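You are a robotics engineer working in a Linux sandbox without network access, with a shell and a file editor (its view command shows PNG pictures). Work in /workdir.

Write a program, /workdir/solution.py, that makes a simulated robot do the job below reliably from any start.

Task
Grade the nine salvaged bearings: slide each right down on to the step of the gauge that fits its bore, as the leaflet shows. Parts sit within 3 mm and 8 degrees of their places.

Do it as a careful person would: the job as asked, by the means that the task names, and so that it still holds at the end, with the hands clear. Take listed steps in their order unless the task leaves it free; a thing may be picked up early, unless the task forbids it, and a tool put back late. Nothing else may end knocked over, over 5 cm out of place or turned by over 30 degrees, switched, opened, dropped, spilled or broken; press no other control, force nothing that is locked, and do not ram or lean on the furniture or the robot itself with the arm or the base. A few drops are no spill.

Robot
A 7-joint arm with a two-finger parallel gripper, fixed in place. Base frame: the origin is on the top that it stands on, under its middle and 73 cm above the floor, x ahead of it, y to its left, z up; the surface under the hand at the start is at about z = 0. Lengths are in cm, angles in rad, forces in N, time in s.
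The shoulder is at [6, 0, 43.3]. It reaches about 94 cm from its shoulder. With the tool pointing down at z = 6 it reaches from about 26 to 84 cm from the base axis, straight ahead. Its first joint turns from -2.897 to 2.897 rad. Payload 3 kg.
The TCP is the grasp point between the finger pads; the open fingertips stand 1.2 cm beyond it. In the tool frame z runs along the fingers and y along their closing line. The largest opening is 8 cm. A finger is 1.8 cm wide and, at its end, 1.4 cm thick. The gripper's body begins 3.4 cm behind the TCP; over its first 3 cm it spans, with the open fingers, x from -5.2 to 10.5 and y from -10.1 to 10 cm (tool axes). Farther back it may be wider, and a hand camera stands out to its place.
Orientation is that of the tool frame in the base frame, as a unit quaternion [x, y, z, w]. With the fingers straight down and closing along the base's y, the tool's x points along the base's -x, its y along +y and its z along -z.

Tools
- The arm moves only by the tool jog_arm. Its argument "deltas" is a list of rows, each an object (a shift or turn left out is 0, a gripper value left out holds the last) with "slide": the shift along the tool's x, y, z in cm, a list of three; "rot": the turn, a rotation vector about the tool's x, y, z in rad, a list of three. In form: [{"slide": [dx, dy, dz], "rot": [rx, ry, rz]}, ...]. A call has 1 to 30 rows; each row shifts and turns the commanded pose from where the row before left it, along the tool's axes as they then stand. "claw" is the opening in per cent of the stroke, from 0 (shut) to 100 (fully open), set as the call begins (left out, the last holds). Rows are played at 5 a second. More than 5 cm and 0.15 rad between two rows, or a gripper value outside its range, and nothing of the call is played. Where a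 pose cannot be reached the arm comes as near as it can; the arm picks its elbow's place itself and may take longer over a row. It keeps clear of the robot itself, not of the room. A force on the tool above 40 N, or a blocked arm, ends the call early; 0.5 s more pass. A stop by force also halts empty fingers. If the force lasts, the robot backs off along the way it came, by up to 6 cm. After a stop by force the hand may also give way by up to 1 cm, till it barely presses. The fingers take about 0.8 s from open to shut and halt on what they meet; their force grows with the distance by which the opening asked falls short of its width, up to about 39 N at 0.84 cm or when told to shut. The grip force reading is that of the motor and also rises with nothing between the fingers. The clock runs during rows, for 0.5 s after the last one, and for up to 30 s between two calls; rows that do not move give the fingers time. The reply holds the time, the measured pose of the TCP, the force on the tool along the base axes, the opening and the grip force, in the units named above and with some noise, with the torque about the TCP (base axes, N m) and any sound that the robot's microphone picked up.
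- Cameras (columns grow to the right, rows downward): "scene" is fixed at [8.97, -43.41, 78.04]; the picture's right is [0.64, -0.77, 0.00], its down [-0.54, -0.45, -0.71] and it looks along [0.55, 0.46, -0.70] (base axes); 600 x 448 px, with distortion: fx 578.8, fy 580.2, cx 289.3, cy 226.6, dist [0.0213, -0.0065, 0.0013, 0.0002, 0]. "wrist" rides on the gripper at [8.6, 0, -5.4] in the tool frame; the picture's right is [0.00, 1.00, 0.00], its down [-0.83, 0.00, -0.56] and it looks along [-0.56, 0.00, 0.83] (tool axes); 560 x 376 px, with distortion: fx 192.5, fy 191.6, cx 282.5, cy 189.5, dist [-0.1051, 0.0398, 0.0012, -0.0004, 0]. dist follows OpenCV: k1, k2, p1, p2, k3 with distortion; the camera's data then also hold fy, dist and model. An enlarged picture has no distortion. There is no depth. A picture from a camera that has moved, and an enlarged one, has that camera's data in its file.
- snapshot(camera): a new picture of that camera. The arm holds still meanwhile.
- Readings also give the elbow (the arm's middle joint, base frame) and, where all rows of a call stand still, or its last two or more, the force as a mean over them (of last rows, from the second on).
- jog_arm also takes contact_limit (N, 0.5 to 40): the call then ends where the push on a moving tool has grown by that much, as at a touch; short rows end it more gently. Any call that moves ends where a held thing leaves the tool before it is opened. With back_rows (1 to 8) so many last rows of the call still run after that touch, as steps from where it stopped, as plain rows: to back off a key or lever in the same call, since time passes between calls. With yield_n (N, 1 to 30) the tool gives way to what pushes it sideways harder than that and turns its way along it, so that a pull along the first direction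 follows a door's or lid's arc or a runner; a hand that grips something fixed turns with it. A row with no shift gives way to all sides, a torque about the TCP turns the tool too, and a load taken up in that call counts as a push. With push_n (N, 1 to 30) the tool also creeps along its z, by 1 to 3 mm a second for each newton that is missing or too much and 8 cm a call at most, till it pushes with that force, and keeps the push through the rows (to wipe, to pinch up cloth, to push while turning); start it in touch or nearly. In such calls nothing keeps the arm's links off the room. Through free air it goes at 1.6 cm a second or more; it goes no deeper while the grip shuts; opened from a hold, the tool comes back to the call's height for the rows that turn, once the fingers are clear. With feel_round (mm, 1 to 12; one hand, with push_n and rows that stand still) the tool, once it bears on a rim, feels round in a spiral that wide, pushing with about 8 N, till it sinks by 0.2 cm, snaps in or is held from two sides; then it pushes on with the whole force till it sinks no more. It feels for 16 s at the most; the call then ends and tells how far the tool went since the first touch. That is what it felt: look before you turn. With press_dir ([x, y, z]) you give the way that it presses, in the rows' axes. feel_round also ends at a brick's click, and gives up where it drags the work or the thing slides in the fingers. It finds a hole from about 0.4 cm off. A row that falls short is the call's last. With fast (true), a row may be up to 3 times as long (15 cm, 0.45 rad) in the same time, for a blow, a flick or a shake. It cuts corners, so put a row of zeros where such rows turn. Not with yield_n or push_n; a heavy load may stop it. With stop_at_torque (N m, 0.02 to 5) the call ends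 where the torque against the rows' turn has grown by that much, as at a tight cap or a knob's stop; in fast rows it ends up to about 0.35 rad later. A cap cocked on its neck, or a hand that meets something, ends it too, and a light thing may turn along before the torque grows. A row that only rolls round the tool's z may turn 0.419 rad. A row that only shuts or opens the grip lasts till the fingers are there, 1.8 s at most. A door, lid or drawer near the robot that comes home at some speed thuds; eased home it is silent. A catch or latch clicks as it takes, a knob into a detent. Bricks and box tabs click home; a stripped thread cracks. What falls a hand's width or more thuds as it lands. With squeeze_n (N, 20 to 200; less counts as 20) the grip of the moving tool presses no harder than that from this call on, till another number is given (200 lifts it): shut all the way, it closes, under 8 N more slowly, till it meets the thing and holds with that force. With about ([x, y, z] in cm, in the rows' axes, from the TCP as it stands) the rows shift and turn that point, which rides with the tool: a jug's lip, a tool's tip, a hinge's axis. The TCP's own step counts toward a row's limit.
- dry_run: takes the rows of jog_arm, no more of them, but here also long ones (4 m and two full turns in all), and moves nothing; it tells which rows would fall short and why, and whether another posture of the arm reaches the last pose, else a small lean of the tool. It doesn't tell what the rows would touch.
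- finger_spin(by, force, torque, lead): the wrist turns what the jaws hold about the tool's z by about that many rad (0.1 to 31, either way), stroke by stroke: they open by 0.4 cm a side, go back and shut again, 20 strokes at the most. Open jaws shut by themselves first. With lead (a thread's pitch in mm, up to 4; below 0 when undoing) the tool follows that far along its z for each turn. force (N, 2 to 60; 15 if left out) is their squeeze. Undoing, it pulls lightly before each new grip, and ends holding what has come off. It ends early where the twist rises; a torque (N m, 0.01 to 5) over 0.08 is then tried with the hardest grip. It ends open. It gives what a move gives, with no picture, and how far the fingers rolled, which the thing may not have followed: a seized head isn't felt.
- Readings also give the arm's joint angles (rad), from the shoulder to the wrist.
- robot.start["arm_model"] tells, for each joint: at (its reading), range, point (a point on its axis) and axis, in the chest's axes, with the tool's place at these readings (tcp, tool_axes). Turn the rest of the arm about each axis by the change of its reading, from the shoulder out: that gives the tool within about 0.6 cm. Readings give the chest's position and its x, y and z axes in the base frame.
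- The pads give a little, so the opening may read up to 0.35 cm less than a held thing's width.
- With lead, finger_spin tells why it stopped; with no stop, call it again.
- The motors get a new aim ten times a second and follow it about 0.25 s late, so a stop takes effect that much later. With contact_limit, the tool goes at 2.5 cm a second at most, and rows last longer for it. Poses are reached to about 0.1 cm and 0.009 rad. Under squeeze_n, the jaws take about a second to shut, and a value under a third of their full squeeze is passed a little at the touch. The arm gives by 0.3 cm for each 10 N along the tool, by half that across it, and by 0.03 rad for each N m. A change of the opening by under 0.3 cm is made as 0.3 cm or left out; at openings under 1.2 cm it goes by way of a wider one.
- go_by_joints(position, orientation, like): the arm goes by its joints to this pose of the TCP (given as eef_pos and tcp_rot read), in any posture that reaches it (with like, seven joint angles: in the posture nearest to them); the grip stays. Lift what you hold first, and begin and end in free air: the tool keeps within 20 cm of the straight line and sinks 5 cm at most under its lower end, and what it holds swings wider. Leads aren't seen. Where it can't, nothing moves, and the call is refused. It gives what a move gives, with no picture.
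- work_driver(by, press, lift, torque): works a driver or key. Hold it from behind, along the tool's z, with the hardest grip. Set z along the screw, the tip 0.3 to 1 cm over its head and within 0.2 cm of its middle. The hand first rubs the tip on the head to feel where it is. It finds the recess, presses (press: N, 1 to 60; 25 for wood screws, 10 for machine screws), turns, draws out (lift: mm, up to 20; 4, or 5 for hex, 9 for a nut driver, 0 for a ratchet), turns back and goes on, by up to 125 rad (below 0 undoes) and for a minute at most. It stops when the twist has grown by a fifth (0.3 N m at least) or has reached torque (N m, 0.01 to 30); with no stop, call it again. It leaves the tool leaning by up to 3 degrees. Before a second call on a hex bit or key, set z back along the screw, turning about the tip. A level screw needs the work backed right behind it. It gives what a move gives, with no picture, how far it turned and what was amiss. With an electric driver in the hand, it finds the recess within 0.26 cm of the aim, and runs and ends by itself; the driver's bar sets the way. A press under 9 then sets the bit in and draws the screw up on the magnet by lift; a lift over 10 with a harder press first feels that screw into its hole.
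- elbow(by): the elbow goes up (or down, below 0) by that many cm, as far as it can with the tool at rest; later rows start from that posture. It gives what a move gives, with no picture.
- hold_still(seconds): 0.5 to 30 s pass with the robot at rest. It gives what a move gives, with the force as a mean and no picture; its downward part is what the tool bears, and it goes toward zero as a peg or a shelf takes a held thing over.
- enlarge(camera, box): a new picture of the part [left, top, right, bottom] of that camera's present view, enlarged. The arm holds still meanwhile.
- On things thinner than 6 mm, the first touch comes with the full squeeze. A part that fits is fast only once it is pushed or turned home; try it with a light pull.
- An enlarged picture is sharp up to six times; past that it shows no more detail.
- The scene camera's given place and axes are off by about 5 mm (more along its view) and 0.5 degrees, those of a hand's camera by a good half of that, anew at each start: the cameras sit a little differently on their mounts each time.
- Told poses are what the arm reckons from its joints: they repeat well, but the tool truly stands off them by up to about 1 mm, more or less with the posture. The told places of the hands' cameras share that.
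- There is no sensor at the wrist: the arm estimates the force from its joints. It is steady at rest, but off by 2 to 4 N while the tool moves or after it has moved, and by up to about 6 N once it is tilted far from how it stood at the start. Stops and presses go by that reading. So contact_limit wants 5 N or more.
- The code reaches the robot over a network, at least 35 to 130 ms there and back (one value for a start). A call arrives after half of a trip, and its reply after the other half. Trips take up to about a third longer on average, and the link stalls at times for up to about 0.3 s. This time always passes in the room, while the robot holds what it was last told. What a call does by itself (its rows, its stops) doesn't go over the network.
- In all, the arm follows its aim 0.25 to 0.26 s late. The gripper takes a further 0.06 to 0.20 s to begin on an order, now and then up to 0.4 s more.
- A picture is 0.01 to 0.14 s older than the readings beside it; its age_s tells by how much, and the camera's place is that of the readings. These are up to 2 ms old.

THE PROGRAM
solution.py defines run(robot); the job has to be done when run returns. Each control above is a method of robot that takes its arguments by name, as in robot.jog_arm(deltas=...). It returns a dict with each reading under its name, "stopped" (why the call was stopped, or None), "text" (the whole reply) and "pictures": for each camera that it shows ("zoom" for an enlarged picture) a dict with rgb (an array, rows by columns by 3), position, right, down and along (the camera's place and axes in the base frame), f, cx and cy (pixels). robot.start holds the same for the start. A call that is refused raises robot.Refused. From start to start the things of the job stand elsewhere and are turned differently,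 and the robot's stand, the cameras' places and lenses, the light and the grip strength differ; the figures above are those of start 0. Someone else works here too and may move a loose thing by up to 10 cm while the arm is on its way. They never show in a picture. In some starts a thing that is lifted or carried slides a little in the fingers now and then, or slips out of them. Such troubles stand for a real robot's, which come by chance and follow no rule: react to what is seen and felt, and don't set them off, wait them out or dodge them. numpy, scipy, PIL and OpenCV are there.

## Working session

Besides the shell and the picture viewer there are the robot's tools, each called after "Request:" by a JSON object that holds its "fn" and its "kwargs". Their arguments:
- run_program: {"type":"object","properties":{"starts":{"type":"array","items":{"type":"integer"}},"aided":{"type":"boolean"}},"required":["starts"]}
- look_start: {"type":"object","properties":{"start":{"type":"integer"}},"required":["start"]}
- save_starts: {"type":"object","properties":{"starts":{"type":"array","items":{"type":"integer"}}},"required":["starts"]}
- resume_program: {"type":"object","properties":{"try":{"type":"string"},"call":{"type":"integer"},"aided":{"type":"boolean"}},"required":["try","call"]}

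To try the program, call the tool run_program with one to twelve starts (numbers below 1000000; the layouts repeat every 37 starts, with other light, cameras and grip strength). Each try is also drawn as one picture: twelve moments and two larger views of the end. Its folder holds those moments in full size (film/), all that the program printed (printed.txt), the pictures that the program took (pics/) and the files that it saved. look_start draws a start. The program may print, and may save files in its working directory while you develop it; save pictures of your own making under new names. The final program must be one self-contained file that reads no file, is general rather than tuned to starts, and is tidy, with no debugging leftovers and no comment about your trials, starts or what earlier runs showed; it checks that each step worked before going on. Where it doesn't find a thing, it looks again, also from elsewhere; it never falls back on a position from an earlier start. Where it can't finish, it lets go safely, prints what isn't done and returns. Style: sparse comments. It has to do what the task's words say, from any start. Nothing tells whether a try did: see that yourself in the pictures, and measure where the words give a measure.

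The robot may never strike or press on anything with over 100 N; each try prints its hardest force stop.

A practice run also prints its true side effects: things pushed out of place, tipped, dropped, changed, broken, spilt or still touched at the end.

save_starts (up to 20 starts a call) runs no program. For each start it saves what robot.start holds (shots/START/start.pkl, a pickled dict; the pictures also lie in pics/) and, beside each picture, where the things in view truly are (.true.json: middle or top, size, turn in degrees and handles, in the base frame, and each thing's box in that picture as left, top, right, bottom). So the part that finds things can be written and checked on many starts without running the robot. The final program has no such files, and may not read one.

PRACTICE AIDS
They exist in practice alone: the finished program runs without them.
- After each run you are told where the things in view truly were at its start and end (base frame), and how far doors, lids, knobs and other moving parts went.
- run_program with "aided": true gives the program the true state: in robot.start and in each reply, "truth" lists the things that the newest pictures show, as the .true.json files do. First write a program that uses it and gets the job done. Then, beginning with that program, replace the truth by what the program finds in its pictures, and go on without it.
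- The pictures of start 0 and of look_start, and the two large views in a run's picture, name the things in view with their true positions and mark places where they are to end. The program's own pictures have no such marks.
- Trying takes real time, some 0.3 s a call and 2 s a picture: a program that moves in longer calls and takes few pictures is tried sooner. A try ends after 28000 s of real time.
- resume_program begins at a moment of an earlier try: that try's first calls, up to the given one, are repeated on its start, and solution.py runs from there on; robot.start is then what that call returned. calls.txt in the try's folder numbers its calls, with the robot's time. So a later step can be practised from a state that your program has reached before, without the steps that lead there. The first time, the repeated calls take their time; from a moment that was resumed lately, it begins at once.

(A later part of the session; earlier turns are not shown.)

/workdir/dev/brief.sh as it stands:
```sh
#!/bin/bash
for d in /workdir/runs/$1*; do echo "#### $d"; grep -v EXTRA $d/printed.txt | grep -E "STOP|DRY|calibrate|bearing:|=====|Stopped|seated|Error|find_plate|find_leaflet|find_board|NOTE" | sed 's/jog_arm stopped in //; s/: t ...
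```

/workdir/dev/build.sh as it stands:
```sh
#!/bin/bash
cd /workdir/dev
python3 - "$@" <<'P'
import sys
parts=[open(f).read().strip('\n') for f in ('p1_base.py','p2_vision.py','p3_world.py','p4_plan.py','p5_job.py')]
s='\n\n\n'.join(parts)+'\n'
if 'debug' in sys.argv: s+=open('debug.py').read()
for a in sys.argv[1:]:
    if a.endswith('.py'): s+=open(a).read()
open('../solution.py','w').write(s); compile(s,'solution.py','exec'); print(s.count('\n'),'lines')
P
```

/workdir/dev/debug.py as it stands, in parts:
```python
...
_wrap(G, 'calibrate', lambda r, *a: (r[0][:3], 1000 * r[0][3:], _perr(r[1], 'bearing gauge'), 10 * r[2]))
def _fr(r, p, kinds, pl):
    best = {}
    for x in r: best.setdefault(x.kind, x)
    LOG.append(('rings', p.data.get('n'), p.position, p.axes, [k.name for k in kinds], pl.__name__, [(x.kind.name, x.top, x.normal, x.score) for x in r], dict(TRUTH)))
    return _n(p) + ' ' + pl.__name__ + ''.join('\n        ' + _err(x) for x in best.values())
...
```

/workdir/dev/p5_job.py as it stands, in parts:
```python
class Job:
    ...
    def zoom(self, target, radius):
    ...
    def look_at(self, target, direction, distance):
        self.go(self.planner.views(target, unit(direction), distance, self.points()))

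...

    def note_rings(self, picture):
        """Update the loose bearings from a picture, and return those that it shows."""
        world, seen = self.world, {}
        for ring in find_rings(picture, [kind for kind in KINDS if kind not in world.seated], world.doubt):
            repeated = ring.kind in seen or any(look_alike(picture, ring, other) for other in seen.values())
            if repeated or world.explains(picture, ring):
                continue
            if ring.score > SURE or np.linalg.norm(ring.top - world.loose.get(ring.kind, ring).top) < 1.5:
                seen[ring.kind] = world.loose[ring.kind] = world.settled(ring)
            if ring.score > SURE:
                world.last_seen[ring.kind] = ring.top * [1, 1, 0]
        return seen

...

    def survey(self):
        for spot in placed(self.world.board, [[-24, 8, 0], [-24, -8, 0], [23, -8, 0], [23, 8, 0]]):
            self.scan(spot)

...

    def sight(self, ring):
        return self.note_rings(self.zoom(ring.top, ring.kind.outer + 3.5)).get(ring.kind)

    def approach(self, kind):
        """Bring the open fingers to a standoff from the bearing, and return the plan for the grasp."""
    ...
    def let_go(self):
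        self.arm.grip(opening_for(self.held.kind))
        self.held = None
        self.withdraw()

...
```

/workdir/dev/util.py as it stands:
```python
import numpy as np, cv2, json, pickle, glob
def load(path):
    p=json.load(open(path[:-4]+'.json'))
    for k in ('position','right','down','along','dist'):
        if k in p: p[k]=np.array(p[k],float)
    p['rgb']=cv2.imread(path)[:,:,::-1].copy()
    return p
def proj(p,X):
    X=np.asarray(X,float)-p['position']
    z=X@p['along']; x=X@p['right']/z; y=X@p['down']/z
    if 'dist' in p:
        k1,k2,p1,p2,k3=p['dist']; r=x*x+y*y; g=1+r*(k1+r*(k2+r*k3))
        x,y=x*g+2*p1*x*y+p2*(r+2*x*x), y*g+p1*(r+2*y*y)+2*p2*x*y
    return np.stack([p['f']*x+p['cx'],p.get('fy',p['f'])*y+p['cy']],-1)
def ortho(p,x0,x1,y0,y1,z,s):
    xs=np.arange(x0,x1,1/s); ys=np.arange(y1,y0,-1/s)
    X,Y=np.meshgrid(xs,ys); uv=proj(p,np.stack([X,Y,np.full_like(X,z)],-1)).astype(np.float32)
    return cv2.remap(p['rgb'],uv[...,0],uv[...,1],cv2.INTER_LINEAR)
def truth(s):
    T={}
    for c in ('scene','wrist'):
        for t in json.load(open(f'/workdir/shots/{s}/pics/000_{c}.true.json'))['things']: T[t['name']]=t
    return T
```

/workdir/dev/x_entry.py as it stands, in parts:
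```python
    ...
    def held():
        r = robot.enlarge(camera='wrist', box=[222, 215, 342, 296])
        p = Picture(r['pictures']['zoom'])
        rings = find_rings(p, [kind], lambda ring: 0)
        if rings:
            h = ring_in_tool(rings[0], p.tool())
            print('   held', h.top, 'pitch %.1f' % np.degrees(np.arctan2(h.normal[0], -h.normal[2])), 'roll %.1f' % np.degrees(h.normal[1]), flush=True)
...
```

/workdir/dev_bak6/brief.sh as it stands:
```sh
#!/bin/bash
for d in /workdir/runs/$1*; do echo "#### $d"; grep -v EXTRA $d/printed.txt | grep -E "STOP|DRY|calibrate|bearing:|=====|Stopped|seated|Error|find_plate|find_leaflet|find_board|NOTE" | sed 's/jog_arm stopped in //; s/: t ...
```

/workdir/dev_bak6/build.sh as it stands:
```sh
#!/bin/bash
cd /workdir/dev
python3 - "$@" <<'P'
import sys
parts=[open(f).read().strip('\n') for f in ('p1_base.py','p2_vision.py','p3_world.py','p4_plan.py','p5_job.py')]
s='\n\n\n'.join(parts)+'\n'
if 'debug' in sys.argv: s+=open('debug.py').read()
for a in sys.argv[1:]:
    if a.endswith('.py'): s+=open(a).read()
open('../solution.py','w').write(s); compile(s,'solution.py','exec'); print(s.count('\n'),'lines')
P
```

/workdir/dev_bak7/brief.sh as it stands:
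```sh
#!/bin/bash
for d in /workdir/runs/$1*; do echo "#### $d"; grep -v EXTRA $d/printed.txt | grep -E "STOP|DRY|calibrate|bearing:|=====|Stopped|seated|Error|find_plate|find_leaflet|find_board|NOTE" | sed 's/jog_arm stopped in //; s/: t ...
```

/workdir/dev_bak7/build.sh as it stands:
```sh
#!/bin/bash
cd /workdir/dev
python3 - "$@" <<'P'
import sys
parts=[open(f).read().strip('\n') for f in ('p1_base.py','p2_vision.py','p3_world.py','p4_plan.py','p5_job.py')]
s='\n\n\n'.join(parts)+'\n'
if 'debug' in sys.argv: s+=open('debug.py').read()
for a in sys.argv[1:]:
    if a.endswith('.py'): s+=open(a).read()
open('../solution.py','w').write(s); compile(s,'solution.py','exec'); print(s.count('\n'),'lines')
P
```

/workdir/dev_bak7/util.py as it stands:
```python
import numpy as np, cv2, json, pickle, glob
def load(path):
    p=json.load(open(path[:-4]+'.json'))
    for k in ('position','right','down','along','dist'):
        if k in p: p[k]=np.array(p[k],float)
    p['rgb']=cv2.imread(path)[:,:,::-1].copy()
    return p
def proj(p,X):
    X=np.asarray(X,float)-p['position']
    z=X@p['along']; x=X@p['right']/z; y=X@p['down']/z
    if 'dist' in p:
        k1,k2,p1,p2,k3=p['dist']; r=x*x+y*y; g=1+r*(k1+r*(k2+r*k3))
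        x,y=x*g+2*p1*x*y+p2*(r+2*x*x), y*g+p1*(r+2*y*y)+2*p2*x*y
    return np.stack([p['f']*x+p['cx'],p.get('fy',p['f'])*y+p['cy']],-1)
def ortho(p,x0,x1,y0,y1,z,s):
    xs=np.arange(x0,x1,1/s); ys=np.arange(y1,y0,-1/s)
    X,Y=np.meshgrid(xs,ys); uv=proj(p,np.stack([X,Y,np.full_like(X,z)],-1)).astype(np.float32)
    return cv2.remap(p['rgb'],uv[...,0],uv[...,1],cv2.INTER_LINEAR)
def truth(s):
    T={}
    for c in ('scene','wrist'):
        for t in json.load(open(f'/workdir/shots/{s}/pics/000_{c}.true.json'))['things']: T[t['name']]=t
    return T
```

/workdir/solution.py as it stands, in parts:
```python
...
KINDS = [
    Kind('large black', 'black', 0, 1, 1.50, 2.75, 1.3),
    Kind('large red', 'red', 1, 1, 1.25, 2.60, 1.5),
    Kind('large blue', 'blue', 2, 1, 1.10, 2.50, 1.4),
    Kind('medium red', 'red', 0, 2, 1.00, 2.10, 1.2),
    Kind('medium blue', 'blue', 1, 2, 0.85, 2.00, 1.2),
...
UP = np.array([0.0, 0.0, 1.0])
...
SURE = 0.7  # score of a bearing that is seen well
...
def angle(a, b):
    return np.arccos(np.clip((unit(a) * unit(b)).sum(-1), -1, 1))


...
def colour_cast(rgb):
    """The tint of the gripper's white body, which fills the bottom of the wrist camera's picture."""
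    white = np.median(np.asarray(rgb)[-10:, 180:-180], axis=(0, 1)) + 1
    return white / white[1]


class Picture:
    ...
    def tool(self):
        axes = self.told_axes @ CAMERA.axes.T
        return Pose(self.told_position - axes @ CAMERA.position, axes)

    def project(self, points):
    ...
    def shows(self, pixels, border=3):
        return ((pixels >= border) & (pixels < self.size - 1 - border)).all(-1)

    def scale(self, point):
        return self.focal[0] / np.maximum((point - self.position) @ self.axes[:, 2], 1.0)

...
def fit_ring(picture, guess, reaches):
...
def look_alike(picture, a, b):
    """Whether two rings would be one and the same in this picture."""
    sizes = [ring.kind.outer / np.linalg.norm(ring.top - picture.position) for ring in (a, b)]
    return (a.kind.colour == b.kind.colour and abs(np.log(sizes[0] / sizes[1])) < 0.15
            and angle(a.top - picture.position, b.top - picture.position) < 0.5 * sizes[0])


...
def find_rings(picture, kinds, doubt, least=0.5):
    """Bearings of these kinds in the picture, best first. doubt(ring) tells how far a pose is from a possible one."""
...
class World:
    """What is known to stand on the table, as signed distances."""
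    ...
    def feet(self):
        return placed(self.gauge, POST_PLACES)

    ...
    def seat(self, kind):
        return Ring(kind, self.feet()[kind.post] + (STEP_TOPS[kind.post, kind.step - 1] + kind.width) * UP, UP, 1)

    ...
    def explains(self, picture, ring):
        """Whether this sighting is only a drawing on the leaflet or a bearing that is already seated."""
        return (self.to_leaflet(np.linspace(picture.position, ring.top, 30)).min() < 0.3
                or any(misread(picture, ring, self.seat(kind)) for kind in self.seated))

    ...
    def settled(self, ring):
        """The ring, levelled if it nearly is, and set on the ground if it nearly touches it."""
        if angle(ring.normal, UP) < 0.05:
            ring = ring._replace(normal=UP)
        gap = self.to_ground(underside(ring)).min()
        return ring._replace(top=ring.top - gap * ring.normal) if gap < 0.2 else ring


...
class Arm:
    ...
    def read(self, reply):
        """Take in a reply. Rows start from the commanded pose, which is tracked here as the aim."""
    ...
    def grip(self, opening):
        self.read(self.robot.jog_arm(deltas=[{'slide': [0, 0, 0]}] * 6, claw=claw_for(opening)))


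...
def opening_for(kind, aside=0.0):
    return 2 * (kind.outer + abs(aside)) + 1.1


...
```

```bash
cd /workdir/dev; python3 - <<'P'
p='p5_job.py'; s=open(p).read()
old=s[s.index("    def note_rings(self, picture):"):s.index("    def survey(self):")]
new='''    def sightings(self, picture, least):
        world = self.world
        rings = find_rings(picture, [kind for kind in KINDS if kind not in world.seated], world.doubt, least)
        return [ring for ring in rings if not world.explains(picture, ring)]

    def note_rings(self, picture, rings):
        """Update the loose bearings from a picture's sightings, and return those that it shows."""
        world, seen = self.world, {}
        for ring in rings:
            if ring.kind in seen or any(look_alike(picture, ring, other) for other in seen.values()):
                continue
            if ring.score > SURE or np.linalg.norm(ring.top - world.loose.get(ring.kind, ring).top) < 1.5:
                seen[ring.kind] = world.loose[ring.kind] = world.settled(ring)
            if ring.score > SURE:
                world.last_seen[ring.kind] = ring.top * [1, 1, 0]
        return seen

    def sight(self, ring):
        picture = self.zoom(ring.top, ring.kind.outer + 3.5)
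        return self.note_rings(picture, self.sightings(picture, 0.5)).get(ring.kind)

    def scan(self, spot, direction=UP):
        """Note the bearings around a spot; a faint one gets a closer look."""
        try:
            self.look_at(spot + 2 * UP, direction, 27)
        except Retry:
            return
        picture = self.zoom(spot + 2 * UP, 12)
        rings = self.sightings(picture, 0.25)
        checked = list(self.note_rings(picture, [ring for ring in rings if ring.score > SURE]).values())
        for ring in rings:
            if ring.kind not in self.world.loose and not any(look_alike(picture, ring, other) for other in checked):
                checked.append(ring)
                self.sight(ring)

'''
s=s.replace(old,new)
old='''    def sight(self, ring):
        return self.note_rings(self.zoom(ring.top, ring.kind.outer + 3.5)).get(ring.kind)

'''
assert old in s; s=s.replace(old,'')
old='''        self.arm.grip(opening_for(self.held.kind))
        self.held = None
'''
new='''        opening = opening_for(self.held.kind)
        for _ in range(3):
            if self.arm.width < opening - 0.5:
                self.arm.grip(opening)
        self.held = None
'''
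assert old in s; s=s.replace(old,new)
open(p,'w').write(s)
P
./build.sh; awk 'length>120' ../solution.py; python3 -m pyflakes ../solution.py 2>&1 | head; grep -n "note_rings\|sightings" ../solution.py
cat > t_close.py <<'E'
import sys; sys.path.insert(0,'/workdir')
from solution import *
from util import load
import glob,json
d='/workdir/runs/060_start205/pics/'
cast=colour_cast(load(d+'000_wrist.png')['rgb'])
w=World(); w.gauge=np.array([63,11.5,0.]); w.board=np.array([63,10,0.]); w.leaflet=np.array([59.5,40.5,0.105])
files=[f for f in sorted(glob.glob(d+'*zoom.png')) if 360<json.load(open(f[:-4]+'.json'))['f']<450]
for f in files:
    n=int(f[-12:-9])
    if n<186 or n>330: continue
    w.seated=KINDS[:6]
    p=Picture(load(f),cast=cast)
    rings=[r for r in find_rings(p,KINDS[6:],w.doubt,0.25) if not w.explains(p,r)]
    ch=[]
    for r in rings:
        if not any(look_alike(p,r,o) for o in ch): ch.append(r)
    print(n,[(r.kind.name,r.top.round(0).tolist(),round(float(r.score),2)) for r in ch])
E
python3 t_close.py
```

```text
1415 lines
python3.13: No module named pyflakes
338:def calibrate(sightings, gauge):
339:    """From (picture, post, foot) sightings: the camera's mounting error, the gauge's pose and each misfit in cm."""
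341:    for picture, post, foot in sightings:
346:        for (picture, post, _), (points, pixels, scale) in zip(sightings, seen):
1145:        sightings = []
1156:                    sightings.append((picture, post, foot))
1157:            while all(sum(seen == post for _, seen, _ in sightings) >= 3 for post in (0, 2)):
1158:                mount, gauge, misfit = calibrate(sightings, self.world.gauge)
1162:                del sightings[misfit.argmax()]
1165:    def sightings(self, picture, least):
1170:    def note_rings(self, picture, rings):
1171:        """Update the loose bearings from a picture's sightings, and return those that it shows."""
1184:        return self.note_rings(picture, self.sightings(picture, 0.5)).get(ring.kind)
1193:        rings = self.sightings(picture, 0.25)
1194:        checked = list(self.note_rings(picture, [ring for ring in rings if ring.score > SURE]).values())
188 [('small black', [56.0, 13.0, 11.0], 0.39), ('small black', [63.0, 12.0, 8.0], 0.45), ('small black', [70.0, 12.0, 7.0], 0.33), ('small black', [63.0, 12.0, 11.0], 0.26), ('small black', [54.0, 12.0, 4.0], 0.39), ('small blue', [71.0, 13.0, 5.0], 0.3), ('small black', [70.0, 11.0, 7.0], 0.26)]
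191 [('small black', [63.0, 13.0, 8.0], 0.47), ('small black', [64.0, 12.0, 11.0], 0.33), ('small black', [53.0, 13.0, 6.0], 0.34), ('small black', [56.0, 11.0, 8.0], 0.29), ('small black', [63.0, 11.0, 8.0], 0.32), ('small black', [70.0, 11.0, 10.0], 0.3), ('small blue', [70.0, 13.0, 9.0], 0.25), ('small blue', [70.0, 11.0, 8.0], 0.26)]
194 [('small blue', [70.0, 14.0, 7.0], 0.28), ('small black', [63.0, 13.0, 9.0], 0.27), ('small black', [64.0, 15.0, 9.0], 0.28), ('small black', [63.0, 15.0, 9.0], 0.27), ('small black', [69.0, 14.0, 7.0], 0.28)]
198 [('small black', [79.0, 9.0, 2.0], 0.58), ('small black', [74.0, 12.0, 7.0], 0.44), ('small black', [71.0, 11.0, 6.0], 0.35), ('small red', [64.0, 10.0, 7.0], 0.37), ('small black', [73.0, 10.0, 11.0], 0.3), ('small blue', [62.0, 12.0, 4.0], 0.27)]
201 [('small red', [44.0, 7.0, 3.0], 0.34), ('small black', [54.0, 12.0, 9.0], 0.33), ('small black', [53.0, 11.0, 10.0], 0.25)]
204 []
207 [('small black', [72.0, 14.0, 5.0], 0.35), ('small blue', [72.0, 14.0, 7.0], 0.3)]
212 [('small black', [51.0, 12.0, 3.0], 0.38), ('small black', [61.0, 12.0, 4.0], 0.45), ('small black', [65.0, 12.0, 9.0], 0.36), ('small black', [57.0, 12.0, 9.0], 0.35), ('small blue', [63.0, 12.0, 7.0], 0.28), ('small black', [63.0, 12.0, 12.0], 0.32), ('small black', [71.0, 11.0, 9.0], 0.32), ('small black', [61.0, 12.0, 12.0], 0.29), ('small black', [72.0, 13.0, 9.0], 0.28), ('small red', [64.0, 10.0, 7.0], 0.32), ('small black', [73.0, 13.0, 9.0], 0.26), ('small black', [62.0, 12.0, 4.0], 0.38), ('small red', [65.0, 13.0, 8.0], 0.27), ('small black', [72.0, 11.0, 7.0], 0.28), ('small blue', [72.0, 11.0, 8.0], 0.29), ('small black', [70.0, 8.0, 5.0], 0.25)]
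217 [('small black', [78.0, 10.0, 3.0], 0.49), ('small black', [74.0, 10.0, 4.0], 0.38), ('small black', [63.0, 13.0, 9.0], 0.34), ('small black', [62.0, 14.0, 10.0], 0.3), ('small black', [55.0, 14.0, 9.0], 0.26), ('small black', [56.0, 14.0, 11.0], 0.34), ('small black', [69.0, 14.0, 8.0], 0.38), ('small black', [63.0, 15.0, 8.0], 0.32), ('small black', [55.0, 14.0, 11.0], 0.27), ('small black', [61.0, 14.0, 8.0], 0.31), ('small blue', [63.0, 12.0, 7.0], 0.29), ('small black', [62.0, 15.0, 7.0], 0.26), ('small black', [54.0, 15.0, 9.0], 0.26)]
220 [('small black', [79.0, 10.0, 2.0], 0.49), ('small black', [73.0, 14.0, 4.0], 0.39), ('small black', [74.0, 8.0, 6.0], 0.37), ('small black', [69.0, 11.0, 7.0], 0.34), ('small black', [61.0, 10.0, 10.0], 0.29), ('small black', [64.0, 15.0, 3.0], 0.37), ('small blue', [68.0, 11.0, 9.0], 0.28), ('small blue', [70.0, 11.0, 7.0], 0.33), ('small black', [63.0, 11.0, 10.0], 0.31), ('small black', [54.0, 14.0, 3.0], 0.31), ('small blue', [62.0, 11.0, 9.0], 0.31), ('small black', [55.0, 11.0, 7.0], 0.25), ('small black', [67.0, 10.0, 9.0], 0.25), ('small black', [56.0, 10.0, 8.0], 0.28), ('small black', [62.0, 13.0, 5.0], 0.26), ('small black', [70.0, 10.0, 10.0], 0.29), ('small red', [53.0, 14.0, 5.0], 0.29), ('small black', [62.0, 9.0, 9.0], 0.25), ('small black', [62.0, 12.0, 4.0], 0.29)]
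224 [('small red', [43.0, 7.0, 2.0], 0.37), ('small black', [43.0, 7.0, 2.0], 0.36), ('small black', [52.0, 12.0, 4.0], 0.44), ('small black', [55.0, 13.0, 5.0], 0.31), ('small red', [56.0, 13.0, 5.0], 0.28), ('small black', [52.0, 15.0, 9.0], 0.3), ('small red', [53.0, 14.0, 9.0], 0.26), ('small black', [55.0, 12.0, 5.0], 0.27)]
227 []
230 [('small red', [43.0, 6.0, 2.0], 0.39), ('small blue', [39.0, -5.0, 1.0], 0.44), ('small black', [44.0, 5.0, 4.0], 0.38)]
234 []
238 [('small red', [43.0, 7.0, 3.0], 0.47), ('small black', [42.0, 7.0, 4.0], 0.4)]
241 []
244 []
247 []
251 []
255 [('small red', [43.0, 6.0, 2.0], 0.4), ('small blue', [39.0, -5.0, 3.0], 0.39)]
258 []
261 []
266 []
270 []
276 [('small blue', [39.0, -5.0, 1.0], 0.7)]
320 [('small blue', [55.0, 12.0, 8.0], 0.68), ('small black', [63.0, 12.0, 8.0], 0.75), ('small black', [63.0, 12.0, 12.0], 0.46), ('small black', [63.0, 11.0, 5.0], 0.39), ('small blue', [57.0, 12.0, 12.0], 0.33), ('small black', [62.0, 13.0, 7.0], 0.38), ('small black', [57.0, 12.0, 11.0], 0.28), ('small black', [70.0, 12.0, 7.0], 0.31), ('small black', [56.0, 11.0, 8.0], 0.34), ('small blue', [70.0, 12.0, 9.0], 0.3), ('small black', [69.0, 12.0, 11.0], 0.27), ('small black', [58.0, 12.0, 10.0], 0.25), ('small black', [71.0, 11.0, 5.0], 0.28), ('small black', [54.0, 13.0, 4.0], 0.3), ('small blue', [71.0, 11.0, 4.0], 0.26)]
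323 [('small blue', [55.0, 12.0, 8.0], 0.74), ('small black', [63.0, 12.0, 8.0], 0.73), ('small blue', [56.0, 12.0, 11.0], 0.47), ('small black', [56.0, 12.0, 7.0], 0.31), ('small black', [64.0, 12.0, 12.0], 0.37), ('small black', [57.0, 12.0, 11.0], 0.29), ('small black', [69.0, 12.0, 11.0], 0.32), ('small black', [52.0, 13.0, 3.0], 0.31), ('small blue', [52.0, 12.0, 4.0], 0.38), ('small black', [63.0, 11.0, 7.0], 0.3)]
326 [('small black', [63.0, 12.0, 8.0], 0.56), ('small black', [63.0, 14.0, 11.0], 0.33), ('small black', [62.0, 14.0, 7.0], 0.34), ('small red', [55.0, 10.0, 3.0], 0.3), ('small black', [63.0, 14.0, 6.0], 0.3), ('small black', [63.0, 13.0, 7.0], 0.34)]
329 [('small blue', [74.0, 11.0, 9.0], 0.31), ('small black', [71.0, 12.0, 4.0], 0.36), ('small blue', [65.0, 11.0, 9.0], 0.26), ('small black', [72.0, 10.0, 5.0], 0.3), ('small black', [74.0, 12.0, 9.0], 0.26), ('small red', [65.0, 10.0, 7.0], 0.28), ('small blue', [73.0, 12.0, 4.0], 0.29), ('small black', [66.0, 11.0, 9.0], 0.26), ('small black', [63.0, 12.0, 6.0], 0.26)]
```

```bash
cd /workdir/dev; python3 - <<'P'
p='p5_job.py'; s=open(p).read()
old=s[s.index("        rings = self.sightings(picture, 0.25)"):s.index("    def survey(self):")]
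new='''        rings = self.sightings(picture, 0.3)
        checked = list(self.note_rings(picture, [ring for ring in rings if ring.score > SURE]).values())
        for ring in rings:
            wanted = ring.kind not in self.world.loose and sum(other.kind == ring.kind for other in checked) < 3
            if wanted and not any(look_alike(picture, ring, other) for other in checked):
                checked.append(ring)
                self.sight(ring)

'''
s=s.replace(old,new); open(p,'w').write(s)
P
./build.sh; cat > t_stack.py <<'E'
import os; os.environ['OMP_NUM_THREADS']='1'; os.environ['OPENBLAS_NUM_THREADS']='1'
import sys,glob,json,re; sys.path.insert(0,'/workdir')
from solution import *
from util import load, truth
from multiprocessing import Pool
shots=[int(x) for x in os.listdir('/workdir/shots')]
def one(d):
    s=int(re.search(r'start(\d+)',d).group(1)); T={}
    for o in shots:
        if o%37==s%37: T.update(truth(o))
    w=World()
    def pose(n): return np.r_[T[n]['centre'][:2],np.radians(T[n]['yaw'])]
    w.gauge,w.board,w.leaflet=pose('bearing gauge'),pose('bearing board'),pose('leaflet')
    cast=colour_cast(load(d+'/pics/000_wrist.png')['rgb'])
    out=[]; n=0
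    for f in sorted(glob.glob(d+'/pics/*zoom.png')):
        data=load(f); p=Picture(data,cast=cast)
        c=[i for i,foot in enumerate(w.feet()) if angle(foot+7*UP-p.position,p.axes[:,2])<9 and np.linalg.norm(p.project(foot+7*UP)-p.size/2)<110]
        if not c or not 25<p.scale(w.feet()[c[0]]+7*UP)<110: continue
        w.seated=[k for k in KINDS if fit_ring(p,w.seat(k),(5,3,2)).score>0.6 and k.post==c[0]]
        top=max([k.step for k in w.seated],default=0)
        if np.linalg.norm(p.tool().position-w.feet()[c[0]]-10.5*UP)<2.5 and top==0: continue
        w.seated=[k for k in KINDS if k.step<=top and k.post==c[0]]
        n+=1
        for r in find_rings(p,[k for k in KINDS if k.step>top and k.step>1],w.doubt,0.42):
            if not w.explains(p,r) and np.linalg.norm((r.top-w.feet()[c[0]])[:2])<3.5 and r.top[2]<10.5 and r.score<0.75: out.append((f[-12:-9],top,r.kind.name,round(float(r.top[2]),1),round(float(r.score),2))); break
    return d[-12:],n,out
ds=[glob.glob('/workdir/runs/0[56]*_start%d'%s)[0] for s in (205,168,177,199,165,193,190,184)]
with Pool(2) as P:
    for r in P.imap(one,ds): print(r,flush=True)
E
time python3 t_stack.py
```

```text
1416 lines
('060_start205', 18, [('020', 0, 'medium black', 9.7, 0.51), ('098', 0, 'medium red', 8.3, 0.72), ('164', 0, 'small blue', 9.9, 0.47), ('177', 0, 'medium blue', 8.2, 0.45)])
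('054_start168', 17, [('019', 0, 'medium black', 9.8, 0.47), ('189', 0, 'medium blue', 8.4, 0.46), ('307', 0, 'medium blue', 6.8, 0.71)])
('055_start177', 16, [('168', 0, 'small black', 6.9, 0.47), ('210', 0, 'medium blue', 8.7, 0.56), ('232', 0, 'medium red', 6.9, 0.45)])
('060_start199', 16, [('070', 0, 'small black', 8.4, 0.42), ('186', 0, 'medium blue', 8.7, 0.56)])
('054_start165', 17, [('129', 0, 'small black', 6.2, 0.43), ('137', 0, 'medium red', 6.6, 0.52), ('172', 0, 'medium blue', 8.4, 0.64), ('279', 0, 'medium red', 6.5, 0.48)])
('059_start193', 18, [('131', 0, 'small black', 7.0, 0.52), ('161', 0, 'medium blue', 7.0, 0.48), ('174', 0, 'medium blue', 8.5, 0.54), ('237', 0, 'small black', 8.6, 0.48)])
('059_start190', 18, [('060', 0, 'small black', 6.1, 0.43), ('163', 0, 'small blue', 10.0, 0.44), ('177', 0, 'medium blue', 8.4, 0.47), ('199', 0, 'medium red', 6.6, 0.48)])
('059_start184', 17, [('139', 0, 'medium red', 6.9, 0.72), ('177', 0, 'medium blue', 8.8, 0.57)])
real	2m25.863s
user	4m33.987s
sys	0m0.813s
```

```bash
cd /workdir/dev; python3 - <<'P'
p='p5_job.py'; s=open(p).read()
s=s.replace('''    def sight(self, ring):
        picture = self.zoom(ring.top, ring.kind.outer + 3.5)
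        return self.note_rings(picture, self.sightings(picture, 0.5)).get(ring.kind)
''','''    def sight(self, ring, least=0.5):
        picture = self.zoom(ring.top, ring.kind.outer + 3.5)
        return self.note_rings(picture, self.sightings(picture, least)).get(ring.kind)
''')
s=s.replace('''                checked.append(ring)
                self.sight(ring)
''','''                checked.append(ring)
                self.sight(ring, 0.5 if ring.score > 0.5 else 0.6)
''')
open(p,'w').write(s)
P
./build.sh; awk 'length>120' ../solution.py; python3 t_blur.py 032 041 043 | grep -v "^small .* \[\]" | cut -c1-200; ./build.sh debug
```

```text
1416 lines
032 scale 40.328151578356106
medium black [29.41 24.9   0.8 ] 0.87
medium black [29.4  24.9   0.79] 0.87
041 scale 36.2139418909579
large black [80.73 14.85  2.06] 0.93
large black [80.73 14.84  2.07] 0.92
043 scale 41.12801621324766
small black [79.37  8.9   1.73] 0.91
small black [79.37  8.9   1.72] 0.90
1489 lines
```

Request:
{"fn": "run_program", "kwargs": {"starts": [205,168,177], "aided": true}}

```text
start 205: the program ran to its end; ended at 477 s after 231 calls; force stops 0; side effects: none; picture: runs/063_start205/film.png
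truly, at the start (base frame, cm): large black bearing middle [80.7, 15.0, 1.9], turned -176.0 degrees; medium red bearing middle [87.0, 7.4, 1.8], turned -27.0 degrees; small blue bearing middle [38.9, -5.1, 1.4], turned 1.0 degrees; large red bearing middle [35.3, 6.0, 2.0], turned 74.0 degrees; medium blue bearing middle [45.6, 23.6, 1.8], turned 18.0 degrees; small black bearing middle [79.3, 9.1, 1.7], turned 90.0 degrees; large blue bearing middle [79.7, -4.0, 1.9], turned 13.0 degrees; medium black bearing middle [29.5, 24.5, 0.6], turned -19.0 degrees; small red bearing middle [43.2, 5.9, 1.6], turned 107.0 degrees
truly, at the end (base frame, cm): large black bearing middle [54.5, 12.0, 4.3], turned 5.0 degrees; medium red bearing middle [54.5, 12.0, 6.2], turned 168.0 degrees; small blue bearing middle [54.5, 12.0, 8.0], turned -44.0 degrees; large red bearing middle [63.0, 12.0, 4.4], turned 119.0 degrees; medium blue bearing middle [63.0, 12.0, 6.4], turned 93.0 degrees; small black bearing middle [63.0, 12.0, 8.2], turned 91.0 degrees; large blue bearing middle [71.5, 12.0, 4.3], turned 35.0 degrees; medium black bearing middle [71.5, 12.0, 6.3], turned 10.0 degrees; small red bearing middle [71.5, 12.0, 7.9], turned 152.0 degrees; bearing gauge middle [63.0, 11.5, 5.3], turned 0.0 degrees; bearing board middle [63.0, 10.0, 0.6], turned 0.0 degrees; leaflet middle [59.5, 40.5, 13.3], turned 6.0 degrees

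start 168: the program ran to its end; ended at 417 s after 221 calls; force stops 0; side effects: none; picture: runs/063_start168/film.png
truly, at the start (base frame, cm): large black bearing middle [80.7, 15.0, 1.9], turned -176.0 degrees; medium red bearing middle [87.0, 7.4, 1.8], turned -27.0 degrees; small blue bearing middle [38.9, -5.1, 1.4], turned 1.0 degrees; large red bearing middle [35.3, 6.0, 2.0], turned 74.0 degrees; medium blue bearing middle [45.6, 23.6, 1.8], turned 18.0 degrees; small black bearing middle [79.3, 9.1, 1.7], turned 90.0 degrees; large blue bearing middle [79.7, -4.0, 1.9], turned 13.0 degrees; medium black bearing middle [29.5, 24.5, 0.6], turned -19.0 degrees; small red bearing middle [43.2, 5.9, 1.6], turned 107.0 degrees
truly, at the end (base frame, cm): large black bearing middle [54.5, 12.0, 4.3], turned 4.0 degrees; medium red bearing middle [54.5, 12.0, 6.2], turned 168.0 degrees; small blue bearing middle [54.5, 12.0, 8.0], turned 106.0 degrees; large red bearing middle [63.0, 12.0, 4.4], turned 119.0 degrees; medium blue bearing middle [63.0, 12.0, 6.4], turned 93.0 degrees; small black bearing middle [63.0, 12.0, 8.2], turned 90.0 degrees; large blue bearing middle [71.5, 12.0, 4.3], turned -18.0 degrees; medium black bearing middle [71.5, 12.0, 6.3], turned -95.0 degrees; small red bearing middle [71.5, 12.0, 7.9], turned 161.0 degrees; bearing gauge middle [63.0, 11.5, 5.3], turned 0.0 degrees; bearing board middle [63.0, 10.0, 0.6], turned 0.0 degrees; leaflet middle [59.5, 40.5, 13.3], turned 6.0 degrees

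start 177: the program ran to its end; ended at 386 s after 214 calls; force stops 0; side effects: none; picture: runs/063_start177/film.png
truly, at the start (base frame, cm): large black bearing middle [73.3, 7.9, 1.9], turned -33.0 degrees; medium red bearing middle [79.5, -0.5, 1.8], turned 0.0 degrees; small blue bearing middle [36.3, -12.6, 1.7], turned -77.0 degrees; large red bearing middle [20.0, -5.1, 1.4], turned 154.0 degrees; medium blue bearing middle [35.0, 12.6, 1.8], turned -165.0 degrees; small black bearing middle [74.4, -6.1, 1.7], turned -4.0 degrees; large blue bearing middle [72.1, -12.2, 1.9], turned -167.0 degrees; medium black bearing middle [27.4, 12.4, 1.8], turned -62.0 degrees; small red bearing middle [38.3, -6.6, 1.6], turned 133.0 degrees; leaflet middle [45.0, 29.5, 13.3], turned -5.0 degrees; bearing gauge middle [53.0, 1.5, 5.3], turned 0.0 degrees; bearing board middle [53.0, 0.0, 0.6], turned 0.0 degrees
truly, at the end (base frame, cm): large black bearing middle [44.5, 2.0, 4.3], turned -93.0 degrees; medium red bearing middle [44.5, 1.9, 6.2], turned -90.0 degrees; small blue bearing middle [44.5, 2.0, 8.0], turned -47.0 degrees; large red bearing middle [53.0, 2.0, 4.4], turned 95.0 degrees; medium blue bearing middle [53.0, 2.0, 6.4], turned 134.0 degrees; small black bearing middle [53.0, 2.0, 8.2], turned -64.0 degrees; large blue bearing middle [61.5, 2.0, 4.3], turned -77.0 degrees; medium black bearing middle [61.5, 2.0, 6.3], turned -47.0 degrees; small red bearing middle [61.5, 2.0, 7.9], turned -150.0 degrees; bearing gauge middle [53.0, 1.5, 5.3], turned 0.0 degrees; bearing board middle [53.0, 0.0, 0.6], turned 0.0 degrees; leaflet middle [45.0, 29.5, 13.3], turned -5.0 degrees
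```

```bash
cd /workdir/dev && ./build.sh && ./brief.sh 063 | grep -v -E "find_|calibrate"; sed -n 1,90p ../runs/063_start205/printed.txt | grep -A4 find_rings | cut -c1-150
```

```text
1416 lines
#### /workdir/runs/063_start168
TypeError: _fr() takes 4 positional arguments but 5 were given
TypeError: _fr() takes 4 positional arguments but 5 were given
TypeError: _fr() takes 4 positional arguments but 5 were given
TypeError: _fr() takes 4 positional arguments but 5 were given
TypeError: _fr() takes 4 positional arguments but 5 were given
TypeError: _fr() takes 4 positional arguments but 5 were given
TypeError: _fr() takes 4 positional arguments but 5 were given
TypeError: _fr() takes 4 positional arguments but 5 were given
TypeError: _fr() takes 4 positional arguments but 5 were given
  [ 224 26.9] grade: ======== large black True [54.5, 12.0, 4.3]
TypeError: _fr() takes 4 positional arguments but 5 were given
  [ 293 10.0] grade: ======== large red True [63.0, 12.0, 4.4]
TypeError: _fr() takes 4 positional arguments but 5 were given
  [ 360 9.2] grade: ======== large blue True [71.5, 12.0, 4.3]
TypeError: _fr() takes 4 positional arguments but 5 were given
  [ 423 7.1] grade: ======== medium red True [54.5, 12.0, 6.2]
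TypeError: _fr() takes 4 positional arguments but 5 were given
  [ 480 8.6] grade: ======== medium blue True [63.0, 12.0, 6.4]
TypeError: _fr() takes 4 positional arguments but 5 were given
  [ 543 9.1] grade: ======== medium black True [71.5, 12.0, 6.3]
TypeError: _fr() takes 4 positional arguments but 5 were given
  [ 605 6.8] grade: ======== small blue True [54.5, 12.0, 8.0]
TypeError: _fr() takes 4 positional arguments but 5 were given
  [ 664 7.8] grade: ======== small black True [63.0, 12.0, 8.2]
TypeError: _fr() takes 4 positional arguments but 5 were given
  [ 721 5.8] grade: ======== small red True [71.5, 12.0, 7.9]
All nine bearings are seated.
#### /workdir/runs/063_start177
TypeError: _fr() takes 4 positional arguments but 5 were given
TypeError: _fr() takes 4 positional arguments but 5 were given
TypeError: _fr() takes 4 positional arguments but 5 were given
TypeError: _fr() takes 4 positional arguments but 5 were given
TypeError: _fr() takes 4 positional arguments but 5 were given
TypeError: _fr() takes 4 positional arguments but 5 were given
TypeError: _fr() takes 4 positional arguments but 5 were given
TypeError: _fr() takes 4 positional arguments but 5 were given
TypeError: _fr() takes 4 positional arguments but 5 were given
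TypeError: _fr() takes 4 positional arguments but 5 were given
TypeError: _fr() takes 4 positional arguments but 5 were given
TypeError: _fr() takes 4 positional arguments but 5 were given
  [ 203 13.5] grade: ======== large black True [44.5, 2.0, 4.3]
TypeError: _fr() takes 4 positional arguments but 5 were given
  [ 273 8.0] grade: ======== large red True [53.0, 2.0, 4.4]
TypeError: _fr() takes 4 positional arguments but 5 were given
  [ 345 7.9] grade: ======== large blue True [61.5, 2.0, 4.3]
TypeError: _fr() takes 4 positional arguments but 5 were given
  [ 405 7.6] grade: ======== medium red True [44.5, 1.9, 6.2]
TypeError: _fr() takes 4 positional arguments but 5 were given
  [ 462 9.4] grade: ======== medium blue True [53.0, 2.0, 6.4]
TypeError: _fr() takes 4 positional arguments but 5 were given
  [ 521 7.0] grade: ======== medium black True [61.5, 2.0, 6.3]
TypeError: _fr() takes 4 positional arguments but 5 were given
  [ 578 6.6] grade: ======== small blue True [44.5, 2.0, 8.0]
TypeError: _fr() takes 4 positional arguments but 5 were given
  [ 629 6.7] grade: ======== small black True [53.0, 2.0, 8.2]
TypeError: _fr() takes 4 positional arguments but 5 were given
  [ 689 6.4] grade: ======== small red True [61.5, 2.0, 7.9]
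All nine bearings are seated.
#### /workdir/runs/063_start205
TypeError: _fr() takes 4 positional arguments but 5 were given
TypeError: _fr() takes 4 positional arguments but 5 were given
TypeError: _fr() takes 4 positional arguments but 5 were given
TypeError: _fr() takes 4 positional arguments but 5 were given
TypeError: _fr() takes 4 positional arguments but 5 were given
TypeError: _fr() takes 4 positional arguments but 5 were given
TypeError: _fr() takes 4 positional arguments but 5 were given
TypeError: _fr() takes 4 positional arguments but 5 were given
TypeError: _fr() takes 4 positional arguments but 5 were given
TypeError: _fr() takes 4 positional arguments but 5 were given
TypeError: _fr() takes 4 positional arguments but 5 were given
  [ 234 25.9] grade: ======== large black True [54.5, 12.0, 4.3]
TypeError: _fr() takes 4 positional arguments but 5 were given
  [ 304 9.4] grade: ======== large red True [63.0, 12.0, 4.4]
TypeError: _fr() takes 4 positional arguments but 5 were given
large blue bearing: the fingers did not close on it
TypeError: _fr() takes 4 positional arguments but 5 were given
TypeError: _fr() takes 4 positional arguments but 5 were given
  [ 426 22.0] grade: ======== large blue True [71.5, 12.0, 4.3]
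TypeError: _fr() takes 4 positional arguments but 5 were given
  [ 497 8.2] grade: ======== medium red True [54.5, 12.0, 6.2]
TypeError: _fr() takes 4 positional arguments but 5 were given
  [ 556 7.8] grade: ======== medium blue True [63.0, 12.0, 6.4]
TypeError: _fr() takes 4 positional arguments but 5 were given
  [ 614 8.3] grade: ======== medium black True [71.5, 12.0, 6.3]
TypeError: _fr() takes 4 positional arguments but 5 were given
  [ 670 5.8] grade: ======== small blue True [54.5, 12.0, 8.0]
TypeError: _fr() takes 4 positional arguments but 5 were given
  [ 729 7.0] grade: ======== small black True [63.0, 12.0, 8.2]
TypeError: _fr() takes 4 positional arguments but 5 were given
  [ 777 5.5] grade: ======== small red True [71.5, 12.0, 7.9]
All nine bearings are seated.
  [ 183 0.7] find_rings: #21 doubt
        large black 0.84 c [80.63 15.09  9.69] tilt 0.4 ERR [-0.07  0.09 -0.01]/0
  [ 183 0.7] measure_held: top [-0.34  0.02  0.11] pitch 15.1 roll 0.1 w 5.37
  [ 210 1.4] go: cost 5.6 opt [15.  57.3] at [60.41 13.53 12.81] q [ 0.56  0.69 -0.32  1.93  0.28  0.84 -0.2 ] plan-q [ 0.31  0.03 -0.32 -0.01  0.28  
  [ 212 0.1] locate_post: #22 post 0 shift [0.04 0.06 0.02] score 0.77
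  [ 218 0.6] find_rings: #23 doubt
        large black 0.87 c [54.46 12.03 10.62] tilt 0.2 ERR [-0.04  0.13  0.02]/0
  [ 218 0.7] measure_held: top [-0.34  0.02  0.11] pitch 15.1 roll 0.2 w 5.37
  [ 234 0.7] find_rings: #24 doubt
        large black 0.73 c [54.46 12.1   4.24] tilt 0.1 ERR [-0.04  0.1  -0.06]/0
  [ 234 25.9] grade: ======== large black True [54.5, 12.0, 4.3]
  [ 246 5.2] go: cost 1.0 opt [45. 45.  0.  0.] at [35.26  6.   10.59] q [ 0.77  0.51 -0.36  2.5  -0.13  0.9  -0.28] plan-q [ 0.36  0.03 -0.31  0.01  
Traceback (most recent call last):
--
  [ 268 0.6] find_rings: #26 doubt
        large red 0.89 c [35.18  6.07  9.74] tilt 1.2 ERR [-0.02  0.07  0.04]/0
  [ 268 0.6] measure_held: top [-0.03  0.02  0.08] pitch 43.9 roll 0.1 w 5.13
```

```bash
cd /workdir/dev && sed -i 's/def _fr(r, p, kinds, pl):/def _fr(r, p, kinds, pl, *a):/' debug.py && ./build.sh && cp ../solution.py solution_clean_064.py && grep -c -E "NOTE|pickle|TRUTH" ../solution.py
```

```text
1416 lines
0
```

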